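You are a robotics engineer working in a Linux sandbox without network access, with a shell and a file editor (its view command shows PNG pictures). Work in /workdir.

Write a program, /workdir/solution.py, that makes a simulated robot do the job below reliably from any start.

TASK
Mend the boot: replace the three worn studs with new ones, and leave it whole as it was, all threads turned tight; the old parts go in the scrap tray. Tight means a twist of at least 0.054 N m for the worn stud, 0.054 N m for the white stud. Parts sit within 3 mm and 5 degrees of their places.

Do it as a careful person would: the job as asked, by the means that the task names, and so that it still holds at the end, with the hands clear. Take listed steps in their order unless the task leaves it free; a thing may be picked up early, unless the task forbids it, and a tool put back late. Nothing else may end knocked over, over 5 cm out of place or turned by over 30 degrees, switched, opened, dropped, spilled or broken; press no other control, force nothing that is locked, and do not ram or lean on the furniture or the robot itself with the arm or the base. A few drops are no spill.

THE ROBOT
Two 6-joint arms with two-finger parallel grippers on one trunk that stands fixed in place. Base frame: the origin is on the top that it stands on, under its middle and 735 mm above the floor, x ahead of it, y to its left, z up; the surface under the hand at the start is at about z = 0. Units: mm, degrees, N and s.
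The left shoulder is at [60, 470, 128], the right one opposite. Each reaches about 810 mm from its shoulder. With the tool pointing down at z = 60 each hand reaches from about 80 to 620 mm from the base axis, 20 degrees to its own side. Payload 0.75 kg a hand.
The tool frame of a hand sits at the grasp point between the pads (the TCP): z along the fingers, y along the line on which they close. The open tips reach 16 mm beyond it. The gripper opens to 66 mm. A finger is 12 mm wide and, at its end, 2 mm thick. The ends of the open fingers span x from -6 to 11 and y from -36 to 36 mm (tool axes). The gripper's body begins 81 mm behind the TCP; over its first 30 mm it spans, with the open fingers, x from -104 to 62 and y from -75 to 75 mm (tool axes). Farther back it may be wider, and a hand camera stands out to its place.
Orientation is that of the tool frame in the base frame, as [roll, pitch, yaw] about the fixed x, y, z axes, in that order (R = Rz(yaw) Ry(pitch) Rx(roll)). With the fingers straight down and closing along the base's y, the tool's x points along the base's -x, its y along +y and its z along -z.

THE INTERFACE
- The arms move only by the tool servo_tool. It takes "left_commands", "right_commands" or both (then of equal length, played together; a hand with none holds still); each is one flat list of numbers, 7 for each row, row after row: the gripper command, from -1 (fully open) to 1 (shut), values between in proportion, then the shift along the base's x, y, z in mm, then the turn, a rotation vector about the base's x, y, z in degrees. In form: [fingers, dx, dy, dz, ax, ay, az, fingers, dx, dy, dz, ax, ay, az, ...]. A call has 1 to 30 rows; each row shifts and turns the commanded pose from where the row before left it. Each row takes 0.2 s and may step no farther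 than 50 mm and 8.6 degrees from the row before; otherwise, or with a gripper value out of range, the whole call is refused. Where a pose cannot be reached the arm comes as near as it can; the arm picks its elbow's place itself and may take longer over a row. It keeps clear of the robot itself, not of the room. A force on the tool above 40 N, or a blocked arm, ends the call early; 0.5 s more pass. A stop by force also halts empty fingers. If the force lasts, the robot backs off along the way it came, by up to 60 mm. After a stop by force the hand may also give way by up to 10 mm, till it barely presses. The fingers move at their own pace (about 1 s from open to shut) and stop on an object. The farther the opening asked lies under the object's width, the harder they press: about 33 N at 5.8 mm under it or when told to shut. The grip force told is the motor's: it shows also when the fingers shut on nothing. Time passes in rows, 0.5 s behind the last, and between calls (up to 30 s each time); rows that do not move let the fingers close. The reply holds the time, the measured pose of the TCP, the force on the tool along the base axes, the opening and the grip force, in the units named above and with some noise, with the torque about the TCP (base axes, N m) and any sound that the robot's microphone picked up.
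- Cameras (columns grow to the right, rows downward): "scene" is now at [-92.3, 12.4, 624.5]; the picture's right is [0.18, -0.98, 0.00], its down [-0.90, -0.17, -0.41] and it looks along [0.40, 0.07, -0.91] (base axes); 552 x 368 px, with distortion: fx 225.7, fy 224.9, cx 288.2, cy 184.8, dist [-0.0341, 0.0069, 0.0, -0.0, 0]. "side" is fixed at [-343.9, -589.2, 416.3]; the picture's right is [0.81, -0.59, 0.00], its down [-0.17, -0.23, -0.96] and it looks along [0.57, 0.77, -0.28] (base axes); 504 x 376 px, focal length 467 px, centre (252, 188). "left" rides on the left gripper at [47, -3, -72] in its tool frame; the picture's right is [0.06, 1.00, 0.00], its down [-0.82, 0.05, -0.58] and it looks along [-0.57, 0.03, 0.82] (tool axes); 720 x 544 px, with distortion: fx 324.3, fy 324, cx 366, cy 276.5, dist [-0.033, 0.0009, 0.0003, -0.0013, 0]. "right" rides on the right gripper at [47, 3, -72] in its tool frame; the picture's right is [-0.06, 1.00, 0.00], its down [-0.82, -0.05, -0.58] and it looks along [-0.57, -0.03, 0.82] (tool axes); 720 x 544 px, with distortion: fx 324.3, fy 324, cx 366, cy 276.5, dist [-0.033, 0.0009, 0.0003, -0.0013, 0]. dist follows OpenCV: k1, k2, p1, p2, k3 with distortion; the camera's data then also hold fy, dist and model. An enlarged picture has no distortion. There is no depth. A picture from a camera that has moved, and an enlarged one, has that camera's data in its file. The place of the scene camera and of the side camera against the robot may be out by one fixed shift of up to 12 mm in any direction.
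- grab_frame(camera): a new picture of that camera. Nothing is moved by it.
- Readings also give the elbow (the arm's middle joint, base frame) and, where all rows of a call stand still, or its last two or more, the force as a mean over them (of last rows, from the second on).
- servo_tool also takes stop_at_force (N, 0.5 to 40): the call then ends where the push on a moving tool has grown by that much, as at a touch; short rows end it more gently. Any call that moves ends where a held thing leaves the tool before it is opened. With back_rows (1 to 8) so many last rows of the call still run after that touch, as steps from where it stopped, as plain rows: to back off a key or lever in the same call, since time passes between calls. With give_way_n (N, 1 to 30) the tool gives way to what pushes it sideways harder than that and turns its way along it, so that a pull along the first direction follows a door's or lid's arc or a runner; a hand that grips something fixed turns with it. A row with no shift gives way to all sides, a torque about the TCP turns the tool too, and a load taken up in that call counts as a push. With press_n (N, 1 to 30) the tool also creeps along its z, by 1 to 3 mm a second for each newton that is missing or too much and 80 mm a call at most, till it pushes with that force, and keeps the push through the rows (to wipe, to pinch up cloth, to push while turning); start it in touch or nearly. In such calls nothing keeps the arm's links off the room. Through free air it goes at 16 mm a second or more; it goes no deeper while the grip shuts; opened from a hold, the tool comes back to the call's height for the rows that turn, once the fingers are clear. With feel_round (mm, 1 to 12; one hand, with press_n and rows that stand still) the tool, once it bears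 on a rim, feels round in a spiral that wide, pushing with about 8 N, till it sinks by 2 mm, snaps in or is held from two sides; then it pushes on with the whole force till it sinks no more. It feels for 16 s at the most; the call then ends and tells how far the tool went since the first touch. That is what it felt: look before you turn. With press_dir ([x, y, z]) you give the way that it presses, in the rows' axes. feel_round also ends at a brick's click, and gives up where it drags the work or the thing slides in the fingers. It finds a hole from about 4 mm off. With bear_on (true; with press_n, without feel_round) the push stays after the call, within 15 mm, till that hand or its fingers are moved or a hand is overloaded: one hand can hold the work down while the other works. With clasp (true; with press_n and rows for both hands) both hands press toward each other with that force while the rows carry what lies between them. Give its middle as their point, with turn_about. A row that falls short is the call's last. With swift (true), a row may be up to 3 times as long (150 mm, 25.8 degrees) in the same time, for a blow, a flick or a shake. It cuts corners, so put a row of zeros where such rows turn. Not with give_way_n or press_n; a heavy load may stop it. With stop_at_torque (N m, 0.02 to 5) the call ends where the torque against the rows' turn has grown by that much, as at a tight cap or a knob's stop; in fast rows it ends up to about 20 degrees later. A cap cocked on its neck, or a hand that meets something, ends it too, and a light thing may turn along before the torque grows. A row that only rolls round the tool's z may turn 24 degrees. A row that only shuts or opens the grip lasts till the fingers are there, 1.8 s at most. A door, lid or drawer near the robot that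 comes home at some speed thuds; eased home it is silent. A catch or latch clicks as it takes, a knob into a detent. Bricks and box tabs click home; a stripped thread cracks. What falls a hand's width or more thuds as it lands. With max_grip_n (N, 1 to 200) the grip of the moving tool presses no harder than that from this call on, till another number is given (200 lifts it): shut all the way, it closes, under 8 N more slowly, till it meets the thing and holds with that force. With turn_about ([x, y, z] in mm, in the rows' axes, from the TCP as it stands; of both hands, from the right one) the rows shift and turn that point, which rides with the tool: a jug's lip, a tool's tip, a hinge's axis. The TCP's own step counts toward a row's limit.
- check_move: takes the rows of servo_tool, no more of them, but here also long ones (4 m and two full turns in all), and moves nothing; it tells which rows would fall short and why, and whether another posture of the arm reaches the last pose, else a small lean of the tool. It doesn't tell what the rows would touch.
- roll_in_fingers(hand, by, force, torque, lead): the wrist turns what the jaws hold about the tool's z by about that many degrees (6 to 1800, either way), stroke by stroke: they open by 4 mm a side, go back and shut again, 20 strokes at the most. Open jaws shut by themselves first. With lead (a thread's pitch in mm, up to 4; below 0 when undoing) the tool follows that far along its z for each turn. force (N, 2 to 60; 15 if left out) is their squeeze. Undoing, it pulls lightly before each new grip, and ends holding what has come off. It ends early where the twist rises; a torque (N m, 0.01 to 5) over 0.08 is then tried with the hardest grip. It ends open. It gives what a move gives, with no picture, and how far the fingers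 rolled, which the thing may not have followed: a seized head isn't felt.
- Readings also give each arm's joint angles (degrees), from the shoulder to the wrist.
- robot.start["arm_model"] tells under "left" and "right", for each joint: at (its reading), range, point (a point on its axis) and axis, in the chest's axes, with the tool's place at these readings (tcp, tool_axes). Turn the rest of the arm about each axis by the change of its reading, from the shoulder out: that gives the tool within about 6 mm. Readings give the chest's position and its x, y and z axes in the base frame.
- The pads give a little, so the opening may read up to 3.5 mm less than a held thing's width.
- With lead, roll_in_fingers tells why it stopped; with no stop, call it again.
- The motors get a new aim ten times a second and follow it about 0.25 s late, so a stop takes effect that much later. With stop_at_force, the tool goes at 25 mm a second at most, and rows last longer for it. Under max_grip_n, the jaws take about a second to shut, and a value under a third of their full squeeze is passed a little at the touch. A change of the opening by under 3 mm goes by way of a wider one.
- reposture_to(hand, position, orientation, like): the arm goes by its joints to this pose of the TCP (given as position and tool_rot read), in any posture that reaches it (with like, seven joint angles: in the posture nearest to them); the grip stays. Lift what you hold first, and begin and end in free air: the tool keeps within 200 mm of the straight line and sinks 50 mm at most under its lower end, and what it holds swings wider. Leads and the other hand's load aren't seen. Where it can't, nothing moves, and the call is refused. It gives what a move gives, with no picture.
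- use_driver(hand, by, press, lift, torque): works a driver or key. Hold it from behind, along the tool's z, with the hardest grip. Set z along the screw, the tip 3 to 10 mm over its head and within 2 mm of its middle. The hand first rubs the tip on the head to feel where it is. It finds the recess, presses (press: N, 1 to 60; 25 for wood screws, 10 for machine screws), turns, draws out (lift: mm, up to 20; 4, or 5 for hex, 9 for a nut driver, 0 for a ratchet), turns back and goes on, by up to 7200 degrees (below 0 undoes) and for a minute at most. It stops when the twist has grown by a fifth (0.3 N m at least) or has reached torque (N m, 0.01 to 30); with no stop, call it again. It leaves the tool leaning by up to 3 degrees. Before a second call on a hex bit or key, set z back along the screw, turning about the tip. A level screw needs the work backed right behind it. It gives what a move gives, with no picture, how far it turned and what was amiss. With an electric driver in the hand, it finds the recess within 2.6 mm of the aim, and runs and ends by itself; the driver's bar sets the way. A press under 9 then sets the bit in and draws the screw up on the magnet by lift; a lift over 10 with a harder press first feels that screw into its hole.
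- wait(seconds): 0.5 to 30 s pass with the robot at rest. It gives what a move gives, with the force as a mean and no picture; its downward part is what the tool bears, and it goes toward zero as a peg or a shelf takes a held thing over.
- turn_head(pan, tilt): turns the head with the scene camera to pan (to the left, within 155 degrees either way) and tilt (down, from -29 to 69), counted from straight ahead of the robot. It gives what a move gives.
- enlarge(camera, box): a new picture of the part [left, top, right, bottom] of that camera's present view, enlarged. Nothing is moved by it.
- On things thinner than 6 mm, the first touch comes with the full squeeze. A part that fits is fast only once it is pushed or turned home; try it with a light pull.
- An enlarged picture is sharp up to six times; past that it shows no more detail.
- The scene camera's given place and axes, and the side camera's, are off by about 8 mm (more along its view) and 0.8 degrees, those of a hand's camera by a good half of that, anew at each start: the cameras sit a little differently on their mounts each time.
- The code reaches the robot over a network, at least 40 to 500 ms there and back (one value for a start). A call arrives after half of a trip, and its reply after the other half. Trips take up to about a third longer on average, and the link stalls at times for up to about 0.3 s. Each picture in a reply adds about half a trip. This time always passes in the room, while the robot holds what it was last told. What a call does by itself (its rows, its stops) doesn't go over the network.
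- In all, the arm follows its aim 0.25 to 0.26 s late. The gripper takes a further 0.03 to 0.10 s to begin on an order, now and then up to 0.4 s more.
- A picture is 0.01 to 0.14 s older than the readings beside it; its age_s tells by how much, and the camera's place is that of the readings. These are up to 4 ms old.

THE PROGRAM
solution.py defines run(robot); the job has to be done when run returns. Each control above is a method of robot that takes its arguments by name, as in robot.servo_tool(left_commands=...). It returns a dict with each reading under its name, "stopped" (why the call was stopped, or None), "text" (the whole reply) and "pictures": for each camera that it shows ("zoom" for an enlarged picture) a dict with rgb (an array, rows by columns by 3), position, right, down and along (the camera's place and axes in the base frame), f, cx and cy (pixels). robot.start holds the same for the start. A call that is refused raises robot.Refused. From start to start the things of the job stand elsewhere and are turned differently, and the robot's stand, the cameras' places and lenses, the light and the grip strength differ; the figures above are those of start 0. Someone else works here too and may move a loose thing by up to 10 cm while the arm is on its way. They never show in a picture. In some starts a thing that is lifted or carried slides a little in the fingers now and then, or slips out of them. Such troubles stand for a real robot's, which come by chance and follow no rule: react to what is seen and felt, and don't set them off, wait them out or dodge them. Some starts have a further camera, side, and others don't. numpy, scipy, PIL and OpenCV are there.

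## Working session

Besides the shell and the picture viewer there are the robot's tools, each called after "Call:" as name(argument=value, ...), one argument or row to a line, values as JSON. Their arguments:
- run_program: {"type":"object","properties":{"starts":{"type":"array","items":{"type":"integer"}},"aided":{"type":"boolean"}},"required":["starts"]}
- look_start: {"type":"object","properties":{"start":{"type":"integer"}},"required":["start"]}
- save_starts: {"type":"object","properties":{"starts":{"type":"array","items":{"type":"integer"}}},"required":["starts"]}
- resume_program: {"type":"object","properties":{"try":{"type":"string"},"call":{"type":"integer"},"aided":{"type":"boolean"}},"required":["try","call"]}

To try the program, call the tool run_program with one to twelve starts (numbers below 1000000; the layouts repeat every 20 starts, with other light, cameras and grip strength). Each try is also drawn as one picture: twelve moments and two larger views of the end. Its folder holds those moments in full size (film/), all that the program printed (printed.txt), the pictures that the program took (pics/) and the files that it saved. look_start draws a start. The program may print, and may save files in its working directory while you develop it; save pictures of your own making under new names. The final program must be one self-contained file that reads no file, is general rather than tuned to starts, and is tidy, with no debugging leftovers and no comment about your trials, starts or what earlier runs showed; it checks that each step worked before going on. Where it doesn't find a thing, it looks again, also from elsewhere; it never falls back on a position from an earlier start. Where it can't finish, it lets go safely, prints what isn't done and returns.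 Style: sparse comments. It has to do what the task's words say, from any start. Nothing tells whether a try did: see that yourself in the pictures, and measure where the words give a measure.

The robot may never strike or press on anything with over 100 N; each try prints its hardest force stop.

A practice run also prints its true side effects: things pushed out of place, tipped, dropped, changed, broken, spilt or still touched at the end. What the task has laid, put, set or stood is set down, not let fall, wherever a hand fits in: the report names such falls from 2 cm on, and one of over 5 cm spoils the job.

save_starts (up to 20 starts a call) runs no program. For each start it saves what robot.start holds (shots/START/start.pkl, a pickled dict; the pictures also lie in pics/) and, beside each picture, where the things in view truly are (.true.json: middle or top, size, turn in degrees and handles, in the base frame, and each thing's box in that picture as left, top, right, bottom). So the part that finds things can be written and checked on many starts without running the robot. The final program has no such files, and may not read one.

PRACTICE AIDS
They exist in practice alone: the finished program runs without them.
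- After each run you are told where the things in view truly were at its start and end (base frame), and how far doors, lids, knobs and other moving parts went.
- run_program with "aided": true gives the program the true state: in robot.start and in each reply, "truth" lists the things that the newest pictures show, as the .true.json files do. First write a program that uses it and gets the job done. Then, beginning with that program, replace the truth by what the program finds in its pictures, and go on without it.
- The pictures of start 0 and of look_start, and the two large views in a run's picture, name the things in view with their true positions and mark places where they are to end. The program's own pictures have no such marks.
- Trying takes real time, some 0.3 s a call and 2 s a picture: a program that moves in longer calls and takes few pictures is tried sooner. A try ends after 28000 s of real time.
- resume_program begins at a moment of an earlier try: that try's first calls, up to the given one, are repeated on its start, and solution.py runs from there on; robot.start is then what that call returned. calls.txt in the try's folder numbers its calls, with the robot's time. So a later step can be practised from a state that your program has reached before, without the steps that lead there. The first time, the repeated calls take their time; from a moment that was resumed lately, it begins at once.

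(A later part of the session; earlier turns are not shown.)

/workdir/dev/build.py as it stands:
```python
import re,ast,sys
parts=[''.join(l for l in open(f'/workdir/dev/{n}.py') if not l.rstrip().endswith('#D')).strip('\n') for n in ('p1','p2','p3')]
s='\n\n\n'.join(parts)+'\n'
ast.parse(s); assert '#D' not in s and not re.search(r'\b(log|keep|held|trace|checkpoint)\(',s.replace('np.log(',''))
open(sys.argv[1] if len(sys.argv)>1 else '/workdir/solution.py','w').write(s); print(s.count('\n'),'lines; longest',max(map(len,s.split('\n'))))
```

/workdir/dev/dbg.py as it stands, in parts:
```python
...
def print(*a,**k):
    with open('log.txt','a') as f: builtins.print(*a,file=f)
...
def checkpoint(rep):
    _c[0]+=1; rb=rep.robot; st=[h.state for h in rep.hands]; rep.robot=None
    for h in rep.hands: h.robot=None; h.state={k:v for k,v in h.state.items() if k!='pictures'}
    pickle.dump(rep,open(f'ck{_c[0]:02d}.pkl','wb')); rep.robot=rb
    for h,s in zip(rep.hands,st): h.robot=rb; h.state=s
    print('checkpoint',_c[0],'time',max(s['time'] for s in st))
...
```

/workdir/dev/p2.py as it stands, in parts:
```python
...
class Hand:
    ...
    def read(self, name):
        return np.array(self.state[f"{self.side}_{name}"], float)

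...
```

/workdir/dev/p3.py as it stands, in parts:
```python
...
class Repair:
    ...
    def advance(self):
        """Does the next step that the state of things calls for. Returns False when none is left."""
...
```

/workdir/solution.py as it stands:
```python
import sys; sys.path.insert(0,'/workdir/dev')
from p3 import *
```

```bash
cd /workdir/dev && cat p3.py
```

```text
from p2 import *  #D
def tool_axes(yaw, lean=0.0):
    """The tool pointing down, with the wrist leaning towards the camera's side."""
    return turn(UP * yaw) @ DOWN @ turn([0, -lean, 0])


def grasp_pose(seat, yaw, lean):
    axes = tool_axes(yaw, lean)
    height = (OVER_SOLE if seat.holder.threaded else OVER_BLOCK) + 4 * np.sin(np.radians(abs(lean)))
    return seat.place + UP * height - axes @ PINCH, axes


def lean_needed(hand, seat):
    for lean in range(0, 40, 2):
        axes = [tool_axes(hand.bearing(seat.place) + side, lean) for side in (-35, 35)]
        if all(hand.reaches(seat.place + UP * (SHANK + OVER_SOLE) - a @ PINCH, a) for a in axes):
            break
    return lean


class Repair:
    def __init__(self, robot):
        self.robot = robot
        self.hands = [Hand(robot, "left"), Hand(robot, "right")]
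        self.boot = Holder("boot", SOLE_HEIGHT, SOLE_SEATS, find_boot)
        self.block = Holder("stud block", BLOCK_HEIGHT, BLOCK_SEATS, find_block)
        self.tray = self.fetcher = self.scrapper = self.relay = self.busy = None

    # Getting about

    def rest_place(self, hand):
        return np.array([300.0, np.sign(hand.shoulder[1]) * 440, 260])

    def rise(self, hand):
        place, axes = hand.pose()
        if place[2] < SAFE_HEIGHT - 15:
            hand.travel(np.r_[place[:2], SAFE_HEIGHT], axes, pace=25)

    def fly(self, hand, place, axes):
        if self.busy not in (None, hand):
            self.park()
        self.busy = hand
        self.rise(hand)
        hand.recall_lag(place)
        hand.travel(np.r_[place[:2], max(place[2], SAFE_HEIGHT)], axes)
        if place[2] < SAFE_HEIGHT:
            hand.travel(place, axes, pace=20)

    def park(self):
        if self.busy:
            self.fly(self.busy, self.rest_place(self.busy), DOWN)
        self.busy = None

    def clearance(self, place, axes):
        """How far the gripper's body stays from the boot."""
        body = (BODY @ axes.T + place - self.boot.place) @ turn(UP * self.boot.yaw)
        aside = np.hypot(body[:, 0], body[:, 1] - np.clip(body[:, 1], -86, 91)) - 44
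        return np.maximum(aside, body[:, 2] - CONES["new"][-1][1]).min()

    def stand_over(self, hand, place, yaw, height):
        """Brings the camera upright over a place, or as near to it as the arm reaches."""
        axes = tool_axes(hand.bearing(place) + wrap(yaw - hand.bearing(place), 180))
        place = np.r_[place[:2], height] - 15 * axes[:, 0]
        aside = np.r_[0, np.sign(hand.shoulder[1]) * np.sign(norm((place - hand.shoulder)[:2]) - 400) * 10, 0]
        for _ in range(10):
            place = place + aside * (not hand.reaches(place, axes))
        self.fly(hand, place, axes)

    # Finding things

    def prepare(self):
        for hand in self.hands:
            hand.take_aim()
            hand.set_opening(FULL_OPENING)
            for back, pitch, yaw in ((0, -15, 0), (40, -25, 35), (80, -5, -35), (0, -30, 0)):
                self.fly(hand, self.rest_place(hand) - [back, 0, 55], turn([0, pitch, 0]) @ tool_axes(yaw))
                if hand.calibrate() > 0.8:
                    break
            else:
                raise Trouble(f"the {hand.side} camera does not show the fingers")
        self.locate(self.boot, self.block)
        self.fetcher, self.scrapper = sorted(self.hands, key=lambda hand: norm(hand.shoulder - self.block.place))
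        self.survey(self.fetcher, self.block)
        self.survey(self.fetcher, self.boot)
        self.survey(self.scrapper, self.boot)
        worn = self.boot.holding("worn")
        if len(worn) != WORN_STUDS or self.boot.holding(None):
            raise Trouble("the boot does not show its worn studs")
        self.spot_tray(self.scrapper)
        self.relay = min(worn, key=lambda seat: max(norm(hand.shoulder - seat.place) for hand in self.hands))

    def locate(self, *holders):
        """Finds the holders roughly with the head's camera."""
        self.park()
        for pan, tilt in ((0, 62), (20, 52), (-20, 52), (0, 69)):
            self.robot.turn_head(pan=pan, tilt=tilt)
            view = View(Camera(self.robot.grab_frame(camera="scene")["pictures"]["scene"]))
            found = [holder.finder(view) for holder in holders]
            log("locate", np.array(found))  #D
            if all(score > 0.15 for score, *_ in found):
                for holder, (_, x, y, yaw) in zip(holders, found):
                    holder.place, holder.yaw, holder.frames = np.array([x, y, holder.height]), yaw, {}
                return
        raise Trouble(f"the {' or the '.join(holder.name for holder in holders)} is not to be seen")

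    def survey(self, hand, holder):
        """Looks at the whole holder from above: where it is and what is in its seats."""
        for attempt in range(3):
            if attempt:
                self.locate(holder)
            allowed = 15 if holder.frames else 0
            self.stand_over(hand, holder.place, holder.yaw, holder.height + 120 + 20 * attempt)
            view = hand.look(holder, 55)
            if view:
                break
        else:
            raise Trouble(f"the {hand.side} camera does not find the {holder.name}")
        for seat in holder.seats:
            kind = seat.kind_shown(view)
            if kind != seat.kind:
                log("   KIND", holder.name, seat.offset, seat.kind, "->", kind)  #D
                seat.kind, seat.tight = kind, seat.kind == "unknown"
                seat.rise = 0.0 if seat.tight or not holder.threaded else THREAD - 0.3
                if kind:
                    seat.measure(view, "yaw", np.arange(-30, 30, 3.0))
        if norm(hand.shift[:2]) > allowed:
            holder.place, hand.shift = holder.place - hand.shift * [1, 1, 0], hand.shift * UP
            holder.frames = {hand.side: (hand.shift, hand.spin)}

    def hover(self, hand, seat, pose):
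        """Comes down in steps over a seat, looking at each. The pose is a function of what has been seen."""
        if hand.side not in seat.holder.frames:
            self.survey(hand, seat.holder)
        hand.shift, hand.spin = seat.holder.frames[hand.side]
        place, axes = pose()
        self.fly(hand, place + UP * 40, axes)
        hand.take_aim()
        view = hand.look(seat.holder, 16)
        if not view:
            raise Trouble(f"the {seat.holder.name} is not where it was")
        if seat.kind_shown(view) != seat.kind:
            raise Trouble(f"a seat of the {seat.holder.name} does not hold what it should")
        if seat.kind:
            seat.measure(view, "yaw", seat.yaw + np.arange(-30, 30, 2.0))
        place, axes = pose()
        hand.settle(place + UP * 18, axes, 2, 3, 2)
        self.watch(hand, seat.holder)

    def watch(self, hand, holder):
        view = hand.look(holder) or hand.look(holder, 8)
        if not view:
            raise Trouble(f"the {holder.name} is not where it was")
        return view

    def spot_tray(self, hand):
        """Finds the tray from above, and the studs in it."""
        ways = [(0, 220), (130, 60), (110, 240), (-110, 200), (130, -120), (0, 330), (-120, 0)]
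        places = [self.boot.place + [x, y * np.sign(hand.shoulder[1]), 0] for x, y in ways]
        places = [np.r_[np.clip(p[0], 110, 450), p[1:]] for p in places]
        if self.tray:
            places.insert(0, self.tray[0])
        for _ in range(len(places) + 3):
            if not places:
                break
            place = places.pop(0)
            self.stand_over(hand, place, 0, 240)
            view = hand.view()
            score, x, y, yaw = find_tray(view)
            log("tray", score, x, y, yaw, true_tray(hand))  #D
            if score > 0.4 and norm(place[:2] - [x, y]) < 70:
                middle = np.array([x, y, 0.0])
                self.tray = middle, yaw, scrap_in(view, middle, yaw)
                log("   scrap count", len(self.tray[2]))  #D
                return
            if score > 0.2 and norm(place[:2] - [x, y]) > 20:
                places.insert(0, np.array([x, y, 0.0]))
        raise Trouble("the scrap tray is not to be seen")

    # Working on a stud. Way is 1 to undo and -1 to do up; roll is the tool's yaw from its bearing.

    def roll(self, hand, seat):
        return wrap(hand.yaw() - hand.bearing(seat.place))

    def room(self, hand, seat, way):
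        """By how much the hand can still turn this way."""
        return (30 if lean_needed(hand, seat) else 150) - way * self.roll(hand, seat)

    def close_on(self, hand, seat, pose):
        for _ in range(4):
            hand.settle(*pose(), 1.5, 1.8)
            seat.measure(self.watch(hand, seat.holder), "yaw", seat.yaw + np.arange(-8, 9, 2.0))
            hand.settle(*pose(), 0.8, 1.2)
            hand.set_opening(0, max_grip_n=GRIP_FORCE)
            log("closed", hand.read("grip_width"), hand.read("grip_force"), hand.gap_to(*pose()), seat.yaw, seat.rise, near(hand.state, seat.place))  #D
            if hand.has_flats() and norm(hand.gap_to(*pose())[:2]) < 2.5:
                place, axes = hand.pose()
                hand.load = Load(seat.kind, axes.T @ (seat.place + UP * seat.rise - place), axes.T @ UP)
                return
            hand.set_opening(OPEN)
            seat.measure(self.watch(hand, seat.holder), "yaw", seat.yaw + np.arange(-30, 30, 2.0))
        raise Trouble("the fingers do not get hold of a stud")

    def stroke(self, hand, seat, angle, **options):
        """Turns the hand about the seat's axis, and the stud with it if it is gripped."""
        (place, axes), before, roll = hand.pose(), hand.joints(), self.roll(hand, seat)
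        if axes[2, 2] < -np.cos(np.radians(3)) and not lean_needed(hand, seat):
            aims = hand.rolled(angle * np.sign(hand.axes[5] @ -hand.home_pose[1][:, 2]))
        else:
            spins = [turn(UP * a) for a in np.linspace(0, angle, int(abs(angle) / 6) + 2)]
            path = np.array([hand.joints_for(seat.place + spin @ (place - seat.place), spin @ axes) for spin in spins])
            press = np.eye(6)[1] * max(0, hand.aim[1] - before[1] - hand.lag[1, 1])
            aims = list(path[1:] + np.where(np.diff(path, axis=0) > 0, hand.lag[1], hand.lag[0]) + press)
        stopped = hand.follow(aims + aims[-1:] * (len(aims) == 1), **options)
        if hand.holds():
            seat.yaw = wrap(hand.yaw() + hand.load.yaw - seat.holder.yaw, 60)
            seat.rise = float(np.clip(seat.rise + (self.roll(hand, seat) - roll) / 360 * PITCH, 0, SHANK))
        log("stroke", round(self.roll(hand, seat) - roll), seat.rise, hand.read("grip_width"), round(hand.twist(), 2), hand.pose()[0] + hand.pose()[1] @ PINCH - seat.place, hand.state["time"], near(hand.state, seat.place))  #D
        return stopped

    def regrip(self, hand, seat, way):
        """Grips the stud with the wrist wound back, so that it has room to turn this way."""
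        lean = lean_needed(hand, seat)
        start = hand.bearing(seat.place) - way * (25 if lean else 130)

        def pose():
            return grasp_pose(seat, start + wrap(seat.holder.yaw + seat.yaw - start, 60), lean)

        start += wrap(seat.holder.yaw + seat.yaw - start, 60)
        if hand.grip == 1:
            hand.let_go()
        place, axes = hand.pose()
        if norm(place - seat.place) > 40 or abs(np.degrees(np.arccos(min(1, -axes[2, 2]))) - lean) > 5:
            hand.set_opening(OPEN)
            self.hover(hand, seat, pose)
        else:
            self.stroke(hand, seat, start - hand.bearing(seat.place) - self.roll(hand, seat))
        self.close_on(hand, seat, pose)

    def take_up(self, hand, seat):
        seat.kind = None
        place, axes = hand.pose()
        hand.travel(place + UP * 15, axes, pace=6)
        self.check_load(hand)

    def check_load(self, hand):
        if not hand.holds():
            raise Trouble("a stud has slipped from the fingers")

    def loosen(self, hand, seat):
        """Undoes all but the end of the thread."""
        for _ in range(10):
            self.regrip(hand, seat, 1)
            seat.tight = False
            self.stroke(hand, seat, min(self.room(hand, seat, 1), (THREAD - 0.35 - seat.rise) / PITCH * 360))
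            if seat.rise > THREAD - 0.6:
                return hand.let_go()
        raise Trouble("a stud does not turn")

    def unscrew(self, hand, seat):
        for _ in range(40 if lean_needed(hand, seat) else 12):
            self.regrip(hand, seat, 1)
            seat.tight = False
            self.stroke(hand, seat, self.room(hand, seat, 1))
            if seat.rise > THREAD - 0.3 and hand.has_flats() and hand.lifts_freely():
                return self.take_up(hand, seat)
        raise Trouble("a stud does not come out")

    def fetch(self, hand, lean):
        """Takes a new stud from the block, with the gripper's body clear of the boot."""
        self.rise(hand)
        hand.set_opening(OPEN)
        self.survey(hand, self.block)
        options = []
        for seat in self.block.holding("new"):
            bearing = hand.bearing(seat.place)
            for sixth in range(6):
                roll = wrap(self.block.yaw + seat.yaw + 60 * sixth - bearing)
                for extra in range(0, 30, 5):
                    pose = grasp_pose(seat, bearing + roll, lean + extra)
                    room = self.clearance(*pose)
                    if abs(roll) < 160 and room > 9 and hand.reaches(*pose):
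                        options.append((extra + abs(roll) / 100 - min(room, 30) / 10, seat, bearing + roll, lean + extra))
        if not options:
            raise Trouble("no new stud can be had from the block")
        _, seat, yaw, lean = min(options, key=lambda option: option[0])

        def pose():
            return grasp_pose(seat, yaw + wrap(self.block.yaw + seat.yaw - yaw, 60), lean)

        log("fetch", seat.offset, yaw, lean, self.clearance(*pose()))  #D
        self.hover(hand, seat, pose)
        self.close_on(hand, seat, pose)
        hand.push(PULL)
        self.take_up(hand, seat)

    def start_thread(self, hand, seat):
        """Sets the held stud on the seat and turns it in until it holds against a pull."""
        slanted = abs(hand.load.axes[0, 2]) > np.sin(np.radians(3)) or lean_needed(hand, seat)
        start, angle = (35, 70) if slanted else (60, 150)

        def pose(height=SHANK, aside=np.zeros(3)):
            tool = turn(UP * (hand.bearing(seat.place) + start)) @ hand.load.axes.T
            return seat.place + aside + UP * height - tool @ hand.load.place, tool

        self.hover(hand, seat, pose)
        for aside in (np.zeros(3), np.zeros(3), *ring(1.0, 0, 4), *ring(1.8, 0, 6, 30)):
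            hand.settle(*pose(SHANK + 6, aside), 1.2, 2)
            self.watch(hand, self.boot)
            self.check_load(hand)
            hand.settle(*pose(SHANK + 3.5, aside), 0.5, 1.5)
            hand.push(hand.gap_to(*pose(SHANK - PRESS))[2])
            gap = hand.gap_to(*pose(SHANK, aside))
            if gap[2] < -1:
                hand.push(gap[2] - PRESS)
            log("pressed", hand.gap_to(*pose(SHANK, aside)), near(hand.state, seat.place))  #D
            seat.rise = THREAD
            self.stroke(hand, seat, -angle)
            self.check_load(hand)
            if not hand.lifts_freely():
                seat.kind, seat.tight = hand.load.kind, False
                return hand.let_go()
            hand.travel(*pose(SHANK + 12), pace=6)
        raise Trouble("a stud does not find its thread")

    def tighten(self, hand, seat):
        """Runs the stud down in long strokes, then feels it home in small steps."""
        idle = []
        for _ in range(45 if lean_needed(hand, seat) else 15):
            self.regrip(hand, seat, -1)
            room, free = self.room(hand, seat, -1), seat.rise / PITCH * 360 - 45
            if free > 5:
                if not self.stroke(hand, seat, -min(room, free), stop_at_torque=STOP_TORQUE):
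                    idle.append(hand.twist())
                    if free > room:
                        continue
            if self.snug(hand, seat, np.median(idle + [0.01])):
                seat.tight, seat.rise = True, 0.0
                return hand.let_go(relax=False)
        raise Trouble("a stud does not get tight")

    def snug(self, hand, seat, idle):
        """Turns on in small steps until the twist is safely over what is asked. Returns whether it got there."""
        last = 0.0
        for _ in range(int(self.room(hand, seat, -1) + 15) // 3):
            if not hand.has_flats() or self.stroke(hand, seat, -1.5 if last > FINAL_TORQUE else -3):
                break
            twist = hand.twist() - idle
            if min(twist, last) > FINAL_TORQUE or twist > 1.6 * FINAL_TORQUE:
                return True
            last = twist
        return False

    def lay_pose(self, hand, spots, taken=np.zeros((0, 2))):
        """How to lay the held stud down: on a free one of these spots, with the gripper's body clear of things."""
        options = []
        for spot in spots + UP * (SHANK + 8):
            free = min(norm(taken - spot[:2]).min(initial=99), 28) + min(norm((spot - spots.mean(0))[:2]), 20) / 10
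            for roll in range(-90, 91, 15):
                axes = tool_axes(hand.bearing(spot) + roll)
                axes = turn(hand.overreach(*hand.as_read(spot + UP * TIP, axes))) @ axes
                pose = spot - axes @ hand.load.place, axes
                ahead = (BODY @ axes.T + pose[0])[:, 0].max() - self.boot.place[0] - 150
                options.append((abs(roll) / 60 - free + max(0, 30 - self.clearance(*pose)) + max(0, ahead) / 10, pose))
        return min(options, key=lambda option: option[0])[1]

    def set_down(self, hand, place, axes):
        hand.travel(place + UP * 12, axes, pace=12)
        hand.take_aim()
        hand.settle(place, axes, 3, 3, 4)
        hand.push(hand.gap_to(place, axes)[2] - 9)
        self.check_load(hand)
        hand.let_go(OPEN - 4, relax=False)

    def scrap(self, hand):
        for _ in range(3):
            middle, yaw, taken = self.tray
            spots = np.array([(across, along, TRAY_FLOOR) for across in (-12, 0, 12) for along in range(-24, 25, 12)])
            place, axes = self.lay_pose(hand, middle + spots @ turn(UP * yaw).T, taken)
            log("scrap", place, self.clearance(place, axes), turn_of(axes @ DOWN))  #D
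            self.fly(hand, place + UP * 70, axes)
            self.check_load(hand)
            view = hand.view()
            score, x, y, _ = find_tray(view)
            log("   near tray", score, x, y, self.tray[0], true_tray(hand))  #D
            keep_tray(view)  #D
            off = [x, y, 0] - middle
            if score > 0.02 and norm(off) < 20:
                place += off / 2
                break
            self.spot_tray(hand)
        self.set_down(hand, place, axes)
        self.spot_tray(hand)

    # The job

    def suits(self, hand, seat):
        """Whether this hand had better work on the seat itself than by way of the seat that both hands reach."""
        return lean_needed(hand, seat) <= max(lean_needed(h, self.relay) for h in self.hands) + 8

    def best_hand(self, seat):
        return min(self.hands, key=lambda hand: (lean_needed(hand, seat), hand is not self.busy))

    def take_out(self, hand, seat):
        if seat.rise < THREAD - 0.8 and lean_needed(hand, seat) and not lean_needed(self.best_hand(seat), seat):
            self.loosen(self.best_hand(seat), seat)
        self.unscrew(hand, seat)

    def advance(self):
        """Does the next step that the state of things calls for. Returns False when none is left."""
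        worn, empty = (sorted(self.boot.holding(kind), key=lambda seat: seat is not self.relay) for kind in ("worn", None))
        loose = [seat for seat in self.boot.holding("new") if not seat.tight]
        carrier = next((hand for hand in self.hands if hand.load), None)
        log("\n== step", carrier and (carrier.side, carrier.load.kind), [(s.kind, s.tight) for s in self.boot.seats])  #D
        if carrier is self.scrapper and carrier.load.kind == "worn":
            self.scrap(carrier)
        elif carrier:
            direct = carrier.load.kind == "new" and (carrier is not self.fetcher or self.suits(carrier, empty[-1]))
            self.start_thread(carrier, empty[-1] if direct else empty[0])
        elif worn:
            self.take_out(self.scrapper if self.suits(self.scrapper, worn[0]) else self.fetcher, worn[0])
        elif self.relay in loose and empty:
            self.take_out(self.scrapper, self.relay)
        elif loose:
            self.tighten(self.best_hand(loose[0]), loose[0])
        elif empty and self.block.holding("new"):
            self.fetch(self.fetcher, lean_needed(self.fetcher, empty[-1] if self.suits(self.fetcher, empty[-1]) else self.relay))
        else:
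            return False
        return True

    def withdraw(self):
        """Lifts the busy hand clear. It keeps a stud only if that comes away freely."""
        hand = self.busy
        if hand:
            hand.take_aim()
            if hand.grip == 1 and not (hand.load and hand.holds() and hand.lifts_freely() and hand.holds()):
                hand.let_go()
            self.rise(hand)

    def missing(self, kind):
        """How many studs of this kind are in none of the places where they may be."""
        known = len(self.boot.holding(kind)) + sum(hand.load.kind == kind for hand in self.hands if hand.load)
        if kind == "worn":
            return WORN_STUDS - known - len(self.tray[2])
        return len(SOLE_SEATS) - known - len(self.block.holding(kind))

    def take_stock(self):
        self.survey(self.busy or self.scrapper, self.boot)
        if self.missing("worn"):
            self.spot_tray(self.scrapper)
        if self.missing("new"):
            self.survey(self.fetcher, self.block)

    def undone(self):
        if not self.relay:
            return ["the work was not begun"]
        counts = {"worn studs not in the tray": WORN_STUDS - len(self.tray[2]),
                  "seats without a tight new stud": sum(seat.kind != "new" or not seat.tight for seat in self.boot.seats)}
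        return [f"{count} {what}" for what, count in counts.items() if count > 0]

    def work(self):
        if self.relay:
            self.take_stock()
        else:
            self.prepare()
        while self.advance():
            checkpoint(self)  #D
        self.take_stock()
        if self.undone():
            raise Trouble("the job is not whole")

    def leave(self):
        """Lays down what is still held and brings the hands clear."""
        for hand in self.hands:
            if hand.load and hand is self.scrapper:
                self.scrap(hand)
            elif hand.load:
                spots = self.block.place * [1, 1, 0] + UP * BOARD_HEIGHT + [(-45, 0, 0), (45, 0, 0)]
                place, axes = self.lay_pose(hand, spots)
                self.fly(hand, place + UP * 70, axes)
                self.set_down(hand, place, axes)
        self.park()


def attempt(repair, action):
    """Carries the action out and returns whether that worked; if not, the hand is drawn back."""
    for step in (action, repair.withdraw, repair.withdraw):
        try:
            step()
            return step is action
        except (Trouble, repair.robot.Refused) as trouble:
            print("Trouble:", trouble)
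            trace(repair)  #D
    return False


def run(robot):
    repair, states = Repair(robot), []
    while not attempt(repair, repair.work):
        states.append([(seat.kind, seat.tight) for seat in repair.boot.seats])
        if states.count(states[-1]) == 6 or len(states) == 25:
            break
    if not attempt(repair, repair.leave):
        attempt(repair, repair.leave)
    undone = repair.undone()
    print("Not done: " + "; ".join(undone) if undone else "Done: three new studs are tight, the worn ones lie in the tray.")
```

```bash
cd /workdir/dev && python3 - <<'E'
s=open('p3.py').read()
s=s.replace("""        while self.advance():
            checkpoint(self)  #D
""","""        while self.advance():
            checkpoint(self)  #D
            pass
""")
open('p3.py','w').write(s)
E
python3 build.py && cd /workdir && python3 -c "import solution; print(solution.run)" && cp solution.py dev/sol_v1.py; ls runs | tail -5
```

```text
1175 lines; longest 145
<function run at 0x7f67bfb747c0>
028_start70
028_start72
028_start74
028_start77
028_start78
```

Call:
run_program(
  starts=[100,101,102,103,104,105,106,107,108,109,110,111],
)

```text
start 100: the program ran to its end; ended at 821 s after 508 calls; force stops 0; side effects: none; picture: runs/029_start100/film.png
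truly, at the start (base frame, mm): white stud middle [147.0, -161.0, 31.0], turned -90.0 degrees; white stud middle [186.0, -48.0, 140.0], turned -90.0 degrees; white stud middle [128.0, 10.0, 140.0], turned -90.0 degrees; white stud middle [147.0, -208.0, 31.0], turned -90.0 degrees; white stud middle [147.0, -255.0, 31.0], turned -90.0 degrees; white stud middle [178.0, 140.0, 140.0], turned -90.0 degrees; worn stud middle [134.0, -48.0, 137.0], turned -90.0 degrees; worn stud middle [186.0, 10.0, 137.0], turned -90.0 degrees; worn stud middle [135.0, 140.0, 137.0], turned -90.0 degrees; scrap tray top [157.0, 287.0, 12.0], turned -87.0 degrees; boot stand middle [157.0, 42.0, 71.0], turned -90.0 degrees; stud leaflet middle [419.0, -56.0, 133.0], turned -99.0 degrees; red work board middle [157.0, 42.0, 4.0], turned -90.0 degrees; stud block middle [147.0, -208.0, 16.0], turned -90.0 degrees; scrap tray middle [157.0, 287.0, 19.0], turned -87.0 degrees
truly, at the end (base frame, mm): white stud middle [186.0, 10.0, 140.0], turned -46.0 degrees; white stud middle [186.0, -48.0, 140.0], turned -90.0 degrees; white stud middle [128.0, 10.0, 140.0], turned -90.0 degrees; white stud middle [134.0, -48.0, 140.0], turned 139.0 degrees; white stud middle [135.0, 140.0, 140.0], turned 160.0 degrees; white stud middle [178.0, 140.0, 140.0], turned -90.0 degrees; worn stud middle [149.0, 292.0, 20.0], turned 169.0 degrees; worn stud middle [172.0, 309.0, 21.0], turned 95.0 degrees; worn stud middle [170.0, 273.0, 21.0], turned 106.0 degrees; scrap tray top [157.0, 287.0, 12.0], turned -87.0 degrees; scrap tray middle [157.0, 287.0, 19.0], turned -87.0 degrees; stud block middle [147.0, -208.0, 16.0], turned -90.0 degrees; stud leaflet middle [419.0, -56.0, 133.0], turned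 -99.0 degrees
Done: three new studs are tight, the worn ones lie in the tray.

start 101: the program ran to its end; ended at 965 s after 522 calls; force stops 0; side effects: none; picture: runs/029_start101/film.png
truly, at the start (base frame, mm): white stud middle [197.0, -161.0, 31.0], turned -90.0 degrees; white stud middle [236.0, -48.0, 140.0], turned -90.0 degrees; white stud middle [178.0, 10.0, 140.0], turned -90.0 degrees; white stud middle [197.0, -208.0, 31.0], turned -90.0 degrees; white stud middle [197.0, -255.0, 31.0], turned -90.0 degrees; white stud middle [228.0, 140.0, 140.0], turned -90.0 degrees; worn stud middle [184.0, -48.0, 137.0], turned -90.0 degrees; worn stud middle [236.0, 10.0, 137.0], turned -90.0 degrees; worn stud middle [185.0, 140.0, 137.0], turned -90.0 degrees; scrap tray top [207.0, 287.0, 12.0], turned -87.0 degrees; boot stand middle [207.0, 42.0, 71.0], turned -90.0 degrees; stud leaflet middle [483.0, 66.0, 133.0], turned -80.0 degrees; stud block middle [197.0, -208.0, 16.0], turned -90.0 degrees; scrap tray middle [207.0, 287.0, 19.0], turned -87.0 degrees; red work board middle [207.0, 42.0, 4.0], turned -90.0 degrees
truly, at the end (base frame, mm): white stud middle [236.0, 10.0, 140.0], turned -115.0 degrees; white stud middle [235.0, -48.0, 140.0], turned -90.0 degrees; white stud middle [178.0, 10.0, 140.0], turned -90.0 degrees; white stud middle [183.0, -48.0, 140.0], turned -173.0 degrees; white stud middle [185.0, 140.0, 140.0], turned 168.0 degrees; white stud middle [228.0, 140.0, 140.0], turned -90.0 degrees; worn stud middle [220.0, 279.0, 21.0], turned 104.0 degrees; worn stud middle [194.0, 310.0, 21.0], turned 104.0 degrees; worn stud middle [195.0, 280.0, 21.0], turned 117.0 degrees; scrap tray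 top [207.0, 287.0, 12.0], turned -87.0 degrees; scrap tray middle [207.0, 287.0, 19.0], turned -87.0 degrees; stud block middle [197.0, -208.0, 16.0], turned -90.0 degrees; boot stand middle [207.0, 42.0, 71.0], turned -90.0 degrees
Done: three new studs are tight, the worn ones lie in the tray.

start 102: the program ran to its end; ended at 926 s after 539 calls; force stops 0; side effects: none; picture: runs/029_start102/film.png
truly, at the start (base frame, mm): white stud middle [247.0, -161.0, 31.0], turned -90.0 degrees; white stud middle [286.0, -48.0, 140.0], turned -90.0 degrees; white stud middle [228.0, 10.0, 140.0], turned -90.0 degrees; white stud middle [247.0, -208.0, 31.0], turned -90.0 degrees; white stud middle [247.0, -255.0, 31.0], turned -90.0 degrees; white stud middle [278.0, 140.0, 140.0], turned -90.0 degrees; worn stud middle [234.0, -48.0, 137.0], turned -90.0 degrees; worn stud middle [286.0, 10.0, 137.0], turned -90.0 degrees; worn stud middle [235.0, 140.0, 137.0], turned -90.0 degrees; scrap tray top [257.0, 287.0, 12.0], turned -87.0 degrees; boot stand middle [257.0, 42.0, 71.0], turned -90.0 degrees; stud block middle [247.0, -208.0, 16.0], turned -90.0 degrees; red work board middle [257.0, 42.0, 4.0], turned -90.0 degrees; scrap tray middle [257.0, 287.0, 19.0], turned -87.0 degrees; stud leaflet middle [534.0, -20.0, 133.0], turned -80.0 degrees
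truly, at the end (base frame, mm): white stud middle [287.0, 10.0, 140.0], turned -132.0 degrees; white stud middle [287.0, -48.0, 140.0], turned -90.0 degrees; white stud middle [229.0, 10.0, 140.0], turned -90.0 degrees; white stud middle [235.0, -48.0, 140.0], turned -174.0 degrees; white stud middle [236.0, 140.0, 140.0], turned 167.0 degrees; white stud middle [279.0, 140.0, 140.0], turned -90.0 degrees; worn stud middle [267.0, 320.0, 21.0], turned 110.0 degrees; worn stud middle [235.0, 320.0, 20.0], turned 94.0 degrees; worn stud middle [270.0, 280.0, 21.0], turned 106.0 degrees; scrap tray top [258.0, 289.0, 12.0], turned -87.0 degrees; scrap tray middle [258.0, 289.0, 19.0], turned -87.0 degrees; stud block middle [247.0, -208.0, 16.0], turned -90.0 degrees; boot stand middle [258.0, 42.0, 71.0], turned -90.0 degrees
Done: three new studs are tight, the worn ones lie in the tray.

start 103: the program ran to its end; ended at 988 s after 526 calls; force stops 0; side effects: none; picture: runs/029_start103/film.png
truly, at the start (base frame, mm): white stud middle [197.0, -161.0, 31.0], turned -90.0 degrees; white stud middle [236.0, -48.0, 140.0], turned -90.0 degrees; white stud middle [178.0, 10.0, 140.0], turned -90.0 degrees; white stud middle [197.0, -208.0, 31.0], turned -90.0 degrees; white stud middle [197.0, -255.0, 31.0], turned -90.0 degrees; white stud middle [228.0, 140.0, 140.0], turned -90.0 degrees; worn stud middle [184.0, -48.0, 137.0], turned -90.0 degrees; worn stud middle [236.0, 10.0, 137.0], turned -90.0 degrees; worn stud middle [185.0, 140.0, 137.0], turned -90.0 degrees; scrap tray top [207.0, 287.0, 12.0], turned -87.0 degrees; boot stand middle [207.0, 42.0, 71.0], turned -90.0 degrees; stud leaflet middle [470.0, 39.0,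 133.0], turned -97.0 degrees; stud block middle [197.0, -208.0, 16.0], turned -90.0 degrees; red work board middle [207.0, 42.0, 4.0], turned -90.0 degrees; scrap tray middle [207.0, 287.0, 19.0], turned -87.0 degrees
truly, at the end (base frame, mm): white stud middle [236.0, 10.0, 140.0], turned -115.0 degrees; white stud middle [236.0, -48.0, 140.0], turned -90.0 degrees; white stud middle [178.0, 10.0, 140.0], turned -90.0 degrees; white stud middle [184.0, -48.0, 140.0], turned 69.0 degrees; white stud middle [185.0, 140.0, 140.0], turned 153.0 degrees; white stud middle [228.0, 140.0, 140.0], turned -90.0 degrees; worn stud middle [216.0, 279.0, 21.0], turned 102.0 degrees; worn stud middle [189.0, 301.0, 20.0], turned 115.0 degrees; worn stud middle [213.0, 316.0, 21.0], turned 107.0 degrees; scrap tray top [207.0, 287.0, 12.0], turned -87.0 degrees; scrap tray middle [207.0, 287.0, 19.0], turned -87.0 degrees; stud block middle [197.0, -208.0, 16.0], turned -90.0 degrees; boot stand middle [207.0, 42.0, 71.0], turned -90.0 degrees
Done: three new studs are tight, the worn ones lie in the tray.

start 104: the program ran to its end; ended at 997 s after 516 calls; force stops 0; side effects: none; picture: runs/029_start104/film.png
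truly, at the start (base frame, mm): white stud middle [197.0, -161.0, 31.0], turned -90.0 degrees; white stud middle [236.0, -48.0, 140.0], turned -90.0 degrees; white stud middle [178.0, 10.0, 140.0], turned -90.0 degrees; white stud middle [197.0, -208.0, 31.0], turned -90.0 degrees; white stud middle [197.0, -255.0, 31.0], turned -90.0 degrees; white stud middle [228.0, 140.0, 140.0], turned -90.0 degrees; worn stud middle [184.0, -48.0, 137.0], turned -90.0 degrees; worn stud middle [236.0, 10.0, 137.0], turned -90.0 degrees; worn stud middle [185.0, 140.0, 137.0], turned -90.0 degrees; scrap tray top [207.0, 287.0, 12.0], turned -87.0 degrees; boot stand middle [207.0, 42.0, 71.0], turned -90.0 degrees; stud block middle [197.0, -208.0, 16.0], turned -90.0 degrees; red work board middle [207.0, 42.0, 4.0], turned -90.0 degrees; stud leaflet middle [501.0, 75.0, 133.0], turned -101.0 degrees; scrap tray middle [207.0, 287.0, 19.0], turned -87.0 degrees
truly, at the end (base frame, mm): white stud middle [235.0, 10.0, 140.0], turned -119.0 degrees; white stud middle [235.0, -48.0, 140.0], turned -90.0 degrees; white stud middle [177.0, 10.0, 140.0], turned -90.0 degrees; white stud middle [183.0, -48.0, 140.0], turned 172.0 degrees; white stud middle [185.0, 140.0, 140.0], turned 165.0 degrees; white stud middle [228.0, 140.0, 140.0], turned -90.0 degrees; worn stud middle [218.0, 275.0, 21.0], turned 102.0 degrees; worn stud middle [183.0, 311.0, 20.0], turned 45.0 degrees; worn stud middle [220.0, 312.0, 21.0], turned 106.0 degrees; scrap tray top [207.0, 287.0, 12.0], turned -87.0 degrees; scrap tray middle [207.0, 287.0, 19.0], turned -87.0 degrees; stud block middle [197.0, -207.0, 16.0], turned -90.0 degrees; boot stand middle [207.0, 42.0, 71.0], turned -90.0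 degrees; stud leaflet middle [501.0, 75.0, 133.0], turned -101.0 degrees
Done: three new studs are tight, the worn ones lie in the tray.

start 105: the program ran to its end; ended at 981 s after 510 calls; force stops 0; side effects: none; picture: runs/029_start105/film.png
truly, at the start (base frame, mm): white stud middle [197.0, -161.0, 31.0], turned -90.0 degrees; white stud middle [236.0, -48.0, 140.0], turned -90.0 degrees; white stud middle [178.0, 10.0, 140.0], turned -90.0 degrees; white stud middle [197.0, -208.0, 31.0], turned -90.0 degrees; white stud middle [197.0, -255.0, 31.0], turned -90.0 degrees; white stud middle [228.0, 140.0, 140.0], turned -90.0 degrees; worn stud middle [184.0, -48.0, 137.0], turned -90.0 degrees; worn stud middle [236.0, 10.0, 137.0], turned -90.0 degrees; worn stud middle [185.0, 140.0, 137.0], turned -90.0 degrees; scrap tray top [207.0, 287.0, 12.0], turned -87.0 degrees; boot stand middle [207.0, 42.0, 71.0], turned -90.0 degrees; red work board middle [207.0, 42.0, 4.0], turned -90.0 degrees; stud block middle [197.0, -208.0, 16.0], turned -90.0 degrees; stud leaflet middle [484.0, -8.0, 133.0], turned -73.0 degrees; scrap tray middle [207.0, 287.0, 19.0], turned -87.0 degrees
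truly, at the end (base frame, mm): white stud middle [236.0, 11.0, 140.0], turned -119.0 degrees; white stud middle [236.0, -47.0, 140.0], turned -90.0 degrees; white stud middle [178.0, 11.0, 140.0], turned -90.0 degrees; white stud middle [184.0, -47.0, 140.0], turned 125.0 degrees; white stud middle [185.0, 141.0, 140.0], turned 162.0 degrees; white stud middle [228.0, 141.0, 140.0], turned -90.0 degrees; worn stud middle [219.0, 306.0, 21.0], turned 104.0 degrees; worn stud middle [195.0, 314.0, 21.0], turned 100.0 degrees; worn stud middle [221.0, 280.0, 21.0], turned 100.0 degrees; scrap tray top [207.0, 287.0, 12.0], turned -87.0 degrees; scrap tray middle [207.0, 287.0, 19.0], turned -87.0 degrees; stud block middle [197.0, -208.0, 16.0], turned -90.0 degrees; boot stand middle [207.0, 43.0, 71.0], turned -90.0 degrees
Done: three new studs are tight, the worn ones lie in the tray.

start 106: the program ran to its end; ended at 817 s after 516 calls; force stops 0; side effects: none; picture: runs/029_start106/film.png
truly, at the start (base frame, mm): white stud middle [197.0, -161.0, 31.0], turned -90.0 degrees; white stud middle [236.0, -48.0, 140.0], turned -90.0 degrees; white stud middle [178.0, 10.0, 140.0], turned -90.0 degrees; white stud middle [197.0, -208.0, 31.0], turned -90.0 degrees; white stud middle [197.0, -255.0, 31.0], turned -90.0 degrees; white stud middle [228.0, 140.0, 140.0], turned -90.0 degrees; worn stud middle [184.0, -48.0, 137.0], turned -90.0 degrees; worn stud middle [236.0, 10.0, 137.0], turned -90.0 degrees; worn stud middle [185.0, 140.0, 137.0], turned -90.0 degrees; scrap tray top [207.0, 287.0, 12.0], turned -87.0 degrees; boot stand middle [207.0, 42.0, 71.0], turned -90.0 degrees; stud leaflet middle [467.0, -65.0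, 133.0], turned -98.0 degrees; red work board middle [207.0, 42.0, 4.0], turned -90.0 degrees; stud block middle [197.0, -208.0, 16.0], turned -90.0 degrees; scrap tray middle [207.0, 287.0, 19.0], turned -87.0 degrees
truly, at the end (base frame, mm): white stud middle [235.0, 9.0, 140.0], turned -114.0 degrees; white stud middle [235.0, -49.0, 140.0], turned -90.0 degrees; white stud middle [177.0, 10.0, 140.0], turned -90.0 degrees; white stud middle [183.0, -48.0, 140.0], turned -170.0 degrees; white stud middle [185.0, 140.0, 140.0], turned 159.0 degrees; white stud middle [228.0, 139.0, 140.0], turned -90.0 degrees; worn stud middle [223.0, 295.0, 21.0], turned 93.0 degrees; worn stud middle [196.0, 309.0, 21.0], turned 94.0 degrees; worn stud middle [198.0, 282.0, 21.0], turned 109.0 degrees; scrap tray top [207.0, 287.0, 12.0], turned -87.0 degrees; scrap tray middle [207.0, 287.0, 19.0], turned -87.0 degrees; stud block middle [197.0, -208.0, 16.0], turned -90.0 degrees; boot stand middle [206.0, 42.0, 71.0], turned -90.0 degrees; stud leaflet middle [467.0, -65.0, 133.0], turned -98.0 degrees
Done: three new studs are tight, the worn ones lie in the tray.

start 107: the program ran to its end; ended at 1032 s after 540 calls; force stops 0; side effects: none; picture: runs/029_start107/film.png
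truly, at the start (base frame, mm): white stud middle [247.0, -161.0, 31.0], turned -90.0 degrees; white stud middle [286.0, -48.0, 140.0], turned -90.0 degrees; white stud middle [228.0, 10.0, 140.0], turned -90.0 degrees; white stud middle [247.0, -208.0, 31.0], turned -90.0 degrees; white stud middle [247.0, -255.0, 31.0], turned -90.0 degrees; white stud middle [278.0, 140.0, 140.0], turned -90.0 degrees; worn stud middle [234.0, -48.0, 137.0], turned -90.0 degrees; worn stud middle [286.0, 10.0, 137.0], turned -90.0 degrees; worn stud middle [235.0, 140.0, 137.0], turned -90.0 degrees; scrap tray top [384.0, 110.0, 9.0], turned -76.0 degrees; boot stand middle [257.0, 42.0, 71.0], turned -90.0 degrees; stud block middle [247.0, -208.0, 16.0], turned -90.0 degrees; red work board middle [257.0, 42.0, 4.0], turned -90.0 degrees; scrap tray middle [385.0, 110.0, 16.0], turned -76.0 degrees; stud leaflet middle [567.0, 112.0, 133.0], turned -93.0 degrees
truly, at the end (base frame, mm): white stud middle [285.0, 9.0, 140.0], turned -137.0 degrees; white stud middle [285.0, -49.0, 140.0], turned -90.0 degrees; white stud middle [227.0, 9.0, 140.0], turned -90.0 degrees; white stud middle [233.0, -49.0, 140.0], turned -178.0 degrees; white stud middle [235.0, 139.0, 140.0], turned 169.0 degrees; white stud middle [278.0, 139.0, 140.0], turned -90.0 degrees; worn stud middle [419.0, 93.0, 15.0], turned 70.0 degrees; worn stud middle [408.0, 142.0, 15.0], turned 89.0 degrees; worn stud middle [401.0, 121.0, 15.0], turned 118.0 degrees; scrap tray top [384.0, 110.0, 9.0], turned -76.0 degrees; stud block middle [247.0, -208.0, 16.0], turned -90.0 degrees; scrap tray middle [385.0, 110.0, 16.0], turned -76.0 degrees; boot stand middle [256.0, 41.0, 71.0], turned -90.0 degrees
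Done: three new studs are tight, the worn ones lie in the tray.

start 108: the program ran to its end; ended at 954 s after 524 calls; force stops 0; side effects: none; picture: runs/029_start108/film.png
truly, at the start (base frame, mm): white stud middle [197.0, -161.0, 31.0], turned -90.0 degrees; white stud middle [236.0, -48.0, 140.0], turned -90.0 degrees; white stud middle [178.0, 10.0, 140.0], turned -90.0 degrees; white stud middle [197.0, -208.0, 31.0], turned -90.0 degrees; white stud middle [197.0, -255.0, 31.0], turned -90.0 degrees; white stud middle [228.0, 140.0, 140.0], turned -90.0 degrees; worn stud middle [184.0, -48.0, 137.0], turned -90.0 degrees; worn stud middle [236.0, 10.0, 137.0], turned -90.0 degrees; worn stud middle [185.0, 140.0, 137.0], turned -90.0 degrees; scrap tray top [207.0, 287.0, 12.0], turned -87.0 degrees; boot stand middle [207.0, 42.0, 71.0], turned -90.0 degrees; stud leaflet middle [467.0, 107.0, 133.0], turned -86.0 degrees; red work board middle [207.0, 42.0, 4.0], turned -90.0 degrees; stud block middle [197.0, -208.0, 16.0], turned -90.0 degrees; scrap tray middle [207.0, 287.0, 19.0], turned -87.0 degrees
truly, at the end (base frame, mm): white stud middle [236.0, 10.0, 140.0], turned -114.0 degrees; white stud middle [236.0, -48.0, 140.0], turned -90.0 degrees; white stud middle [178.0, 10.0, 140.0], turned -90.0 degrees; white stud middle [184.0, -48.0, 140.0], turned 130.0 degrees; white stud middle [185.0, 140.0, 140.0], turned 162.0 degrees; white stud middle [228.0, 140.0, 140.0], turned -90.0 degrees; worn stud middle [213.0, 313.0, 20.0], turned 111.0 degrees; worn stud middle [185.0, 313.0, 20.0], turned 92.0 degrees; worn stud middle [217.0, 282.0, 21.0], turned 100.0 degrees; scrap tray top [207.0, 287.0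, 12.0], turned -87.0 degrees; scrap tray middle [207.0, 287.0, 19.0], turned -87.0 degrees; stud block middle [197.0, -209.0, 16.0], turned -90.0 degrees; stud leaflet middle [467.0, 107.0, 133.0], turned -86.0 degrees; boot stand middle [207.0, 42.0, 71.0], turned -90.0 degrees
Done: three new studs are tight, the worn ones lie in the tray.

start 109: the program ran to its end; ended at 1027 s after 634 calls; force stops 1, the hardest at 40 N; side effects: none; picture: runs/029_start109/film.png
truly, at the start (base frame, mm): white stud middle [297.0, -161.0, 31.0], turned -90.0 degrees; white stud middle [336.0, -48.0, 140.0], turned -90.0 degrees; white stud middle [278.0, 10.0, 140.0], turned -90.0 degrees; white stud middle [297.0, -208.0, 31.0], turned -90.0 degrees; white stud middle [297.0, -255.0, 31.0], turned -90.0 degrees; white stud middle [328.0, 140.0, 140.0], turned -90.0 degrees; worn stud middle [284.0, -48.0, 137.0], turned -90.0 degrees; worn stud middle [336.0, 10.0, 137.0], turned -90.0 degrees; worn stud middle [285.0, 140.0, 137.0], turned -90.0 degrees; scrap tray top [307.0, 287.0, 12.0], turned -87.0 degrees; boot stand middle [307.0, 42.0, 71.0], turned -90.0 degrees; stud block middle [297.0, -208.0, 16.0], turned -90.0 degrees; red work board middle [307.0, 42.0, 4.0], turned -90.0 degrees; scrap tray middle [307.0, 287.0, 19.0], turned -87.0 degrees; stud leaflet middle [587.0, 139.0, 133.0], turned -101.0 degrees
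truly, at the end (base frame, mm): white stud middle [336.0, 11.0, 143.0], turned -30.0 degrees; white stud middle [336.0, -47.0, 140.0], turned -90.0 degrees; white stud middle [278.0, 11.0, 140.0], turned -90.0 degrees; white stud middle [284.0, -47.0, 140.0], turned 174.0 degrees; white stud middle [285.0, 141.0, 140.0], turned 176.0 degrees; white stud middle [328.0, 141.0, 140.0], turned -90.0 degrees; worn stud middle [320.0, 308.0, 21.0], turned 175.0 degrees; worn stud middle [292.0, 308.0, 21.0], turned 111.0 degrees; worn stud middle [320.0, 270.0, 21.0], turned -161.0 degrees; scrap tray top [307.0, 287.0, 12.0], turned -87.0 degrees; scrap tray middle [307.0, 287.0, 19.0], turned -87.0 degrees; stud block middle [297.0, -208.0, 16.0], turned -90.0 degrees; boot stand middle [307.0, 43.0, 71.0], turned -90.0 degrees
Trouble: the boot is not where it was
Trouble: the boot is not where it was
Trouble: the right arm was stopped in row 4 (right hand): the force on the tool passed its limit at 40 N (the readings are from after the stop); the commanded pose is now the measured one
Done: three new studs are tight, the worn ones lie in the tray.

start 110: the program ran to its end; ended at 811 s after 514 calls; force stops 0; side effects: none; picture: runs/029_start110/film.png
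truly, at the start (base frame, mm): white stud middle [247.0, -161.0, 31.0], turned -90.0 degrees; white stud middle [286.0, -48.0, 140.0], turned -90.0 degrees; white stud middle [228.0, 10.0, 140.0], turned -90.0 degrees; white stud middle [247.0, -208.0, 31.0], turned -90.0 degrees; white stud middle [247.0, -255.0, 31.0], turned -90.0 degrees; white stud middle [278.0, 140.0, 140.0], turned -90.0 degrees; worn stud middle [234.0, -48.0, 137.0], turned -90.0 degrees; worn stud middle [286.0, 10.0, 137.0], turned -90.0 degrees; worn stud middle [235.0, 140.0, 137.0], turned -90.0 degrees; scrap tray top [257.0, 287.0, 12.0], turned -87.0 degrees; boot stand middle [257.0, 42.0, 71.0], turned -90.0 degrees; red work board middle [257.0, 42.0, 4.0], turned -90.0 degrees; stud block middle [247.0, -208.0, 16.0], turned -90.0 degrees; scrap tray middle [257.0, 287.0, 19.0], turned -87.0 degrees; stud leaflet middle [571.0, 167.0, 133.0], turned -88.0 degrees
truly, at the end (base frame, mm): white stud middle [286.0, 10.0, 140.0], turned -122.0 degrees; white stud middle [285.0, -48.0, 140.0], turned -90.0 degrees; white stud middle [228.0, 10.0, 140.0], turned -90.0 degrees; white stud middle [233.0, -48.0, 140.0], turned -178.0 degrees; white stud middle [235.0, 140.0, 140.0], turned 171.0 degrees; white stud middle [278.0, 140.0, 140.0], turned -90.0 degrees; worn stud middle [273.0, 300.0, 21.0], turned 111.0 degrees; worn stud middle [244.0, 313.0, 21.0], turned 108.0 degrees; worn stud middle [259.0, 274.0, 21.0], turned -165.0 degrees; scrap tray top [257.0, 287.0, 12.0], turned -87.0 degrees; scrap tray middle [257.0, 287.0, 19.0], turned -87.0 degrees; stud block middle [247.0, -208.0, 16.0], turned -90.0 degrees; stud leaflet middle [571.0, 167.0, 133.0], turned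 -88.0 degrees; boot stand middle [257.0, 42.0, 71.0], turned -90.0 degrees
Done: three new studs are tight, the worn ones lie in the tray.

start 111: the program ran to its end; ended at 938 s after 528 calls; force stops 0; side effects: none; picture: runs/029_start111/film.png
truly, at the start (base frame, mm): white stud middle [147.0, -211.0, 31.0], turned -90.0 degrees; white stud middle [186.0, -98.0, 140.0], turned -90.0 degrees; white stud middle [128.0, -40.0, 140.0], turned -90.0 degrees; white stud middle [147.0, -258.0, 31.0], turned -90.0 degrees; white stud middle [147.0, -305.0, 31.0], turned -90.0 degrees; white stud middle [178.0, 90.0, 140.0], turned -90.0 degrees; worn stud middle [134.0, -98.0, 137.0], turned -90.0 degrees; worn stud middle [186.0, -40.0, 137.0], turned -90.0 degrees; worn stud middle [135.0, 90.0, 137.0], turned -90.0 degrees; scrap tray top [157.0, 237.0, 12.0], turned -87.0 degrees; boot stand middle [157.0, -8.0, 71.0], turned -90.0 degrees; stud leaflet middle [483.0, -68.0, 133.0], turned -93.0 degrees; stud block middle [147.0, -258.0, 16.0], turned -90.0 degrees; red work board middle [157.0, -8.0, 4.0], turned -90.0 degrees; scrap tray middle [157.0, 237.0, 19.0], turned -87.0 degrees
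truly, at the end (base frame, mm): white stud middle [185.0, -41.0, 140.0], turned -110.0 degrees; white stud middle [185.0, -99.0, 140.0], turned -90.0 degrees; white stud middle [127.0, -40.0, 140.0], turned -90.0 degrees; white stud middle [133.0, -98.0, 140.0], turned -165.0 degrees; white stud middle [135.0, 90.0, 140.0], turned 111.0 degrees; white stud middle [178.0, 89.0, 140.0], turned -90.0 degrees; worn stud middle [172.0, 224.0, 20.0], turned 172.0 degrees; worn stud middle [150.0, 262.0, 21.0], turned 89.0 degrees; worn stud middle [148.0, 226.0, 21.0], turned 116.0 degrees; scrap tray top [157.0, 236.0, 12.0], turned -87.0 degrees; stud block middle [147.0, -257.0, 16.0], turned -90.0 degrees; scrap tray middle [157.0, 236.0, 19.0], turned -87.0 degrees
Done: three new studs are tight, the worn ones lie in the tray.
```

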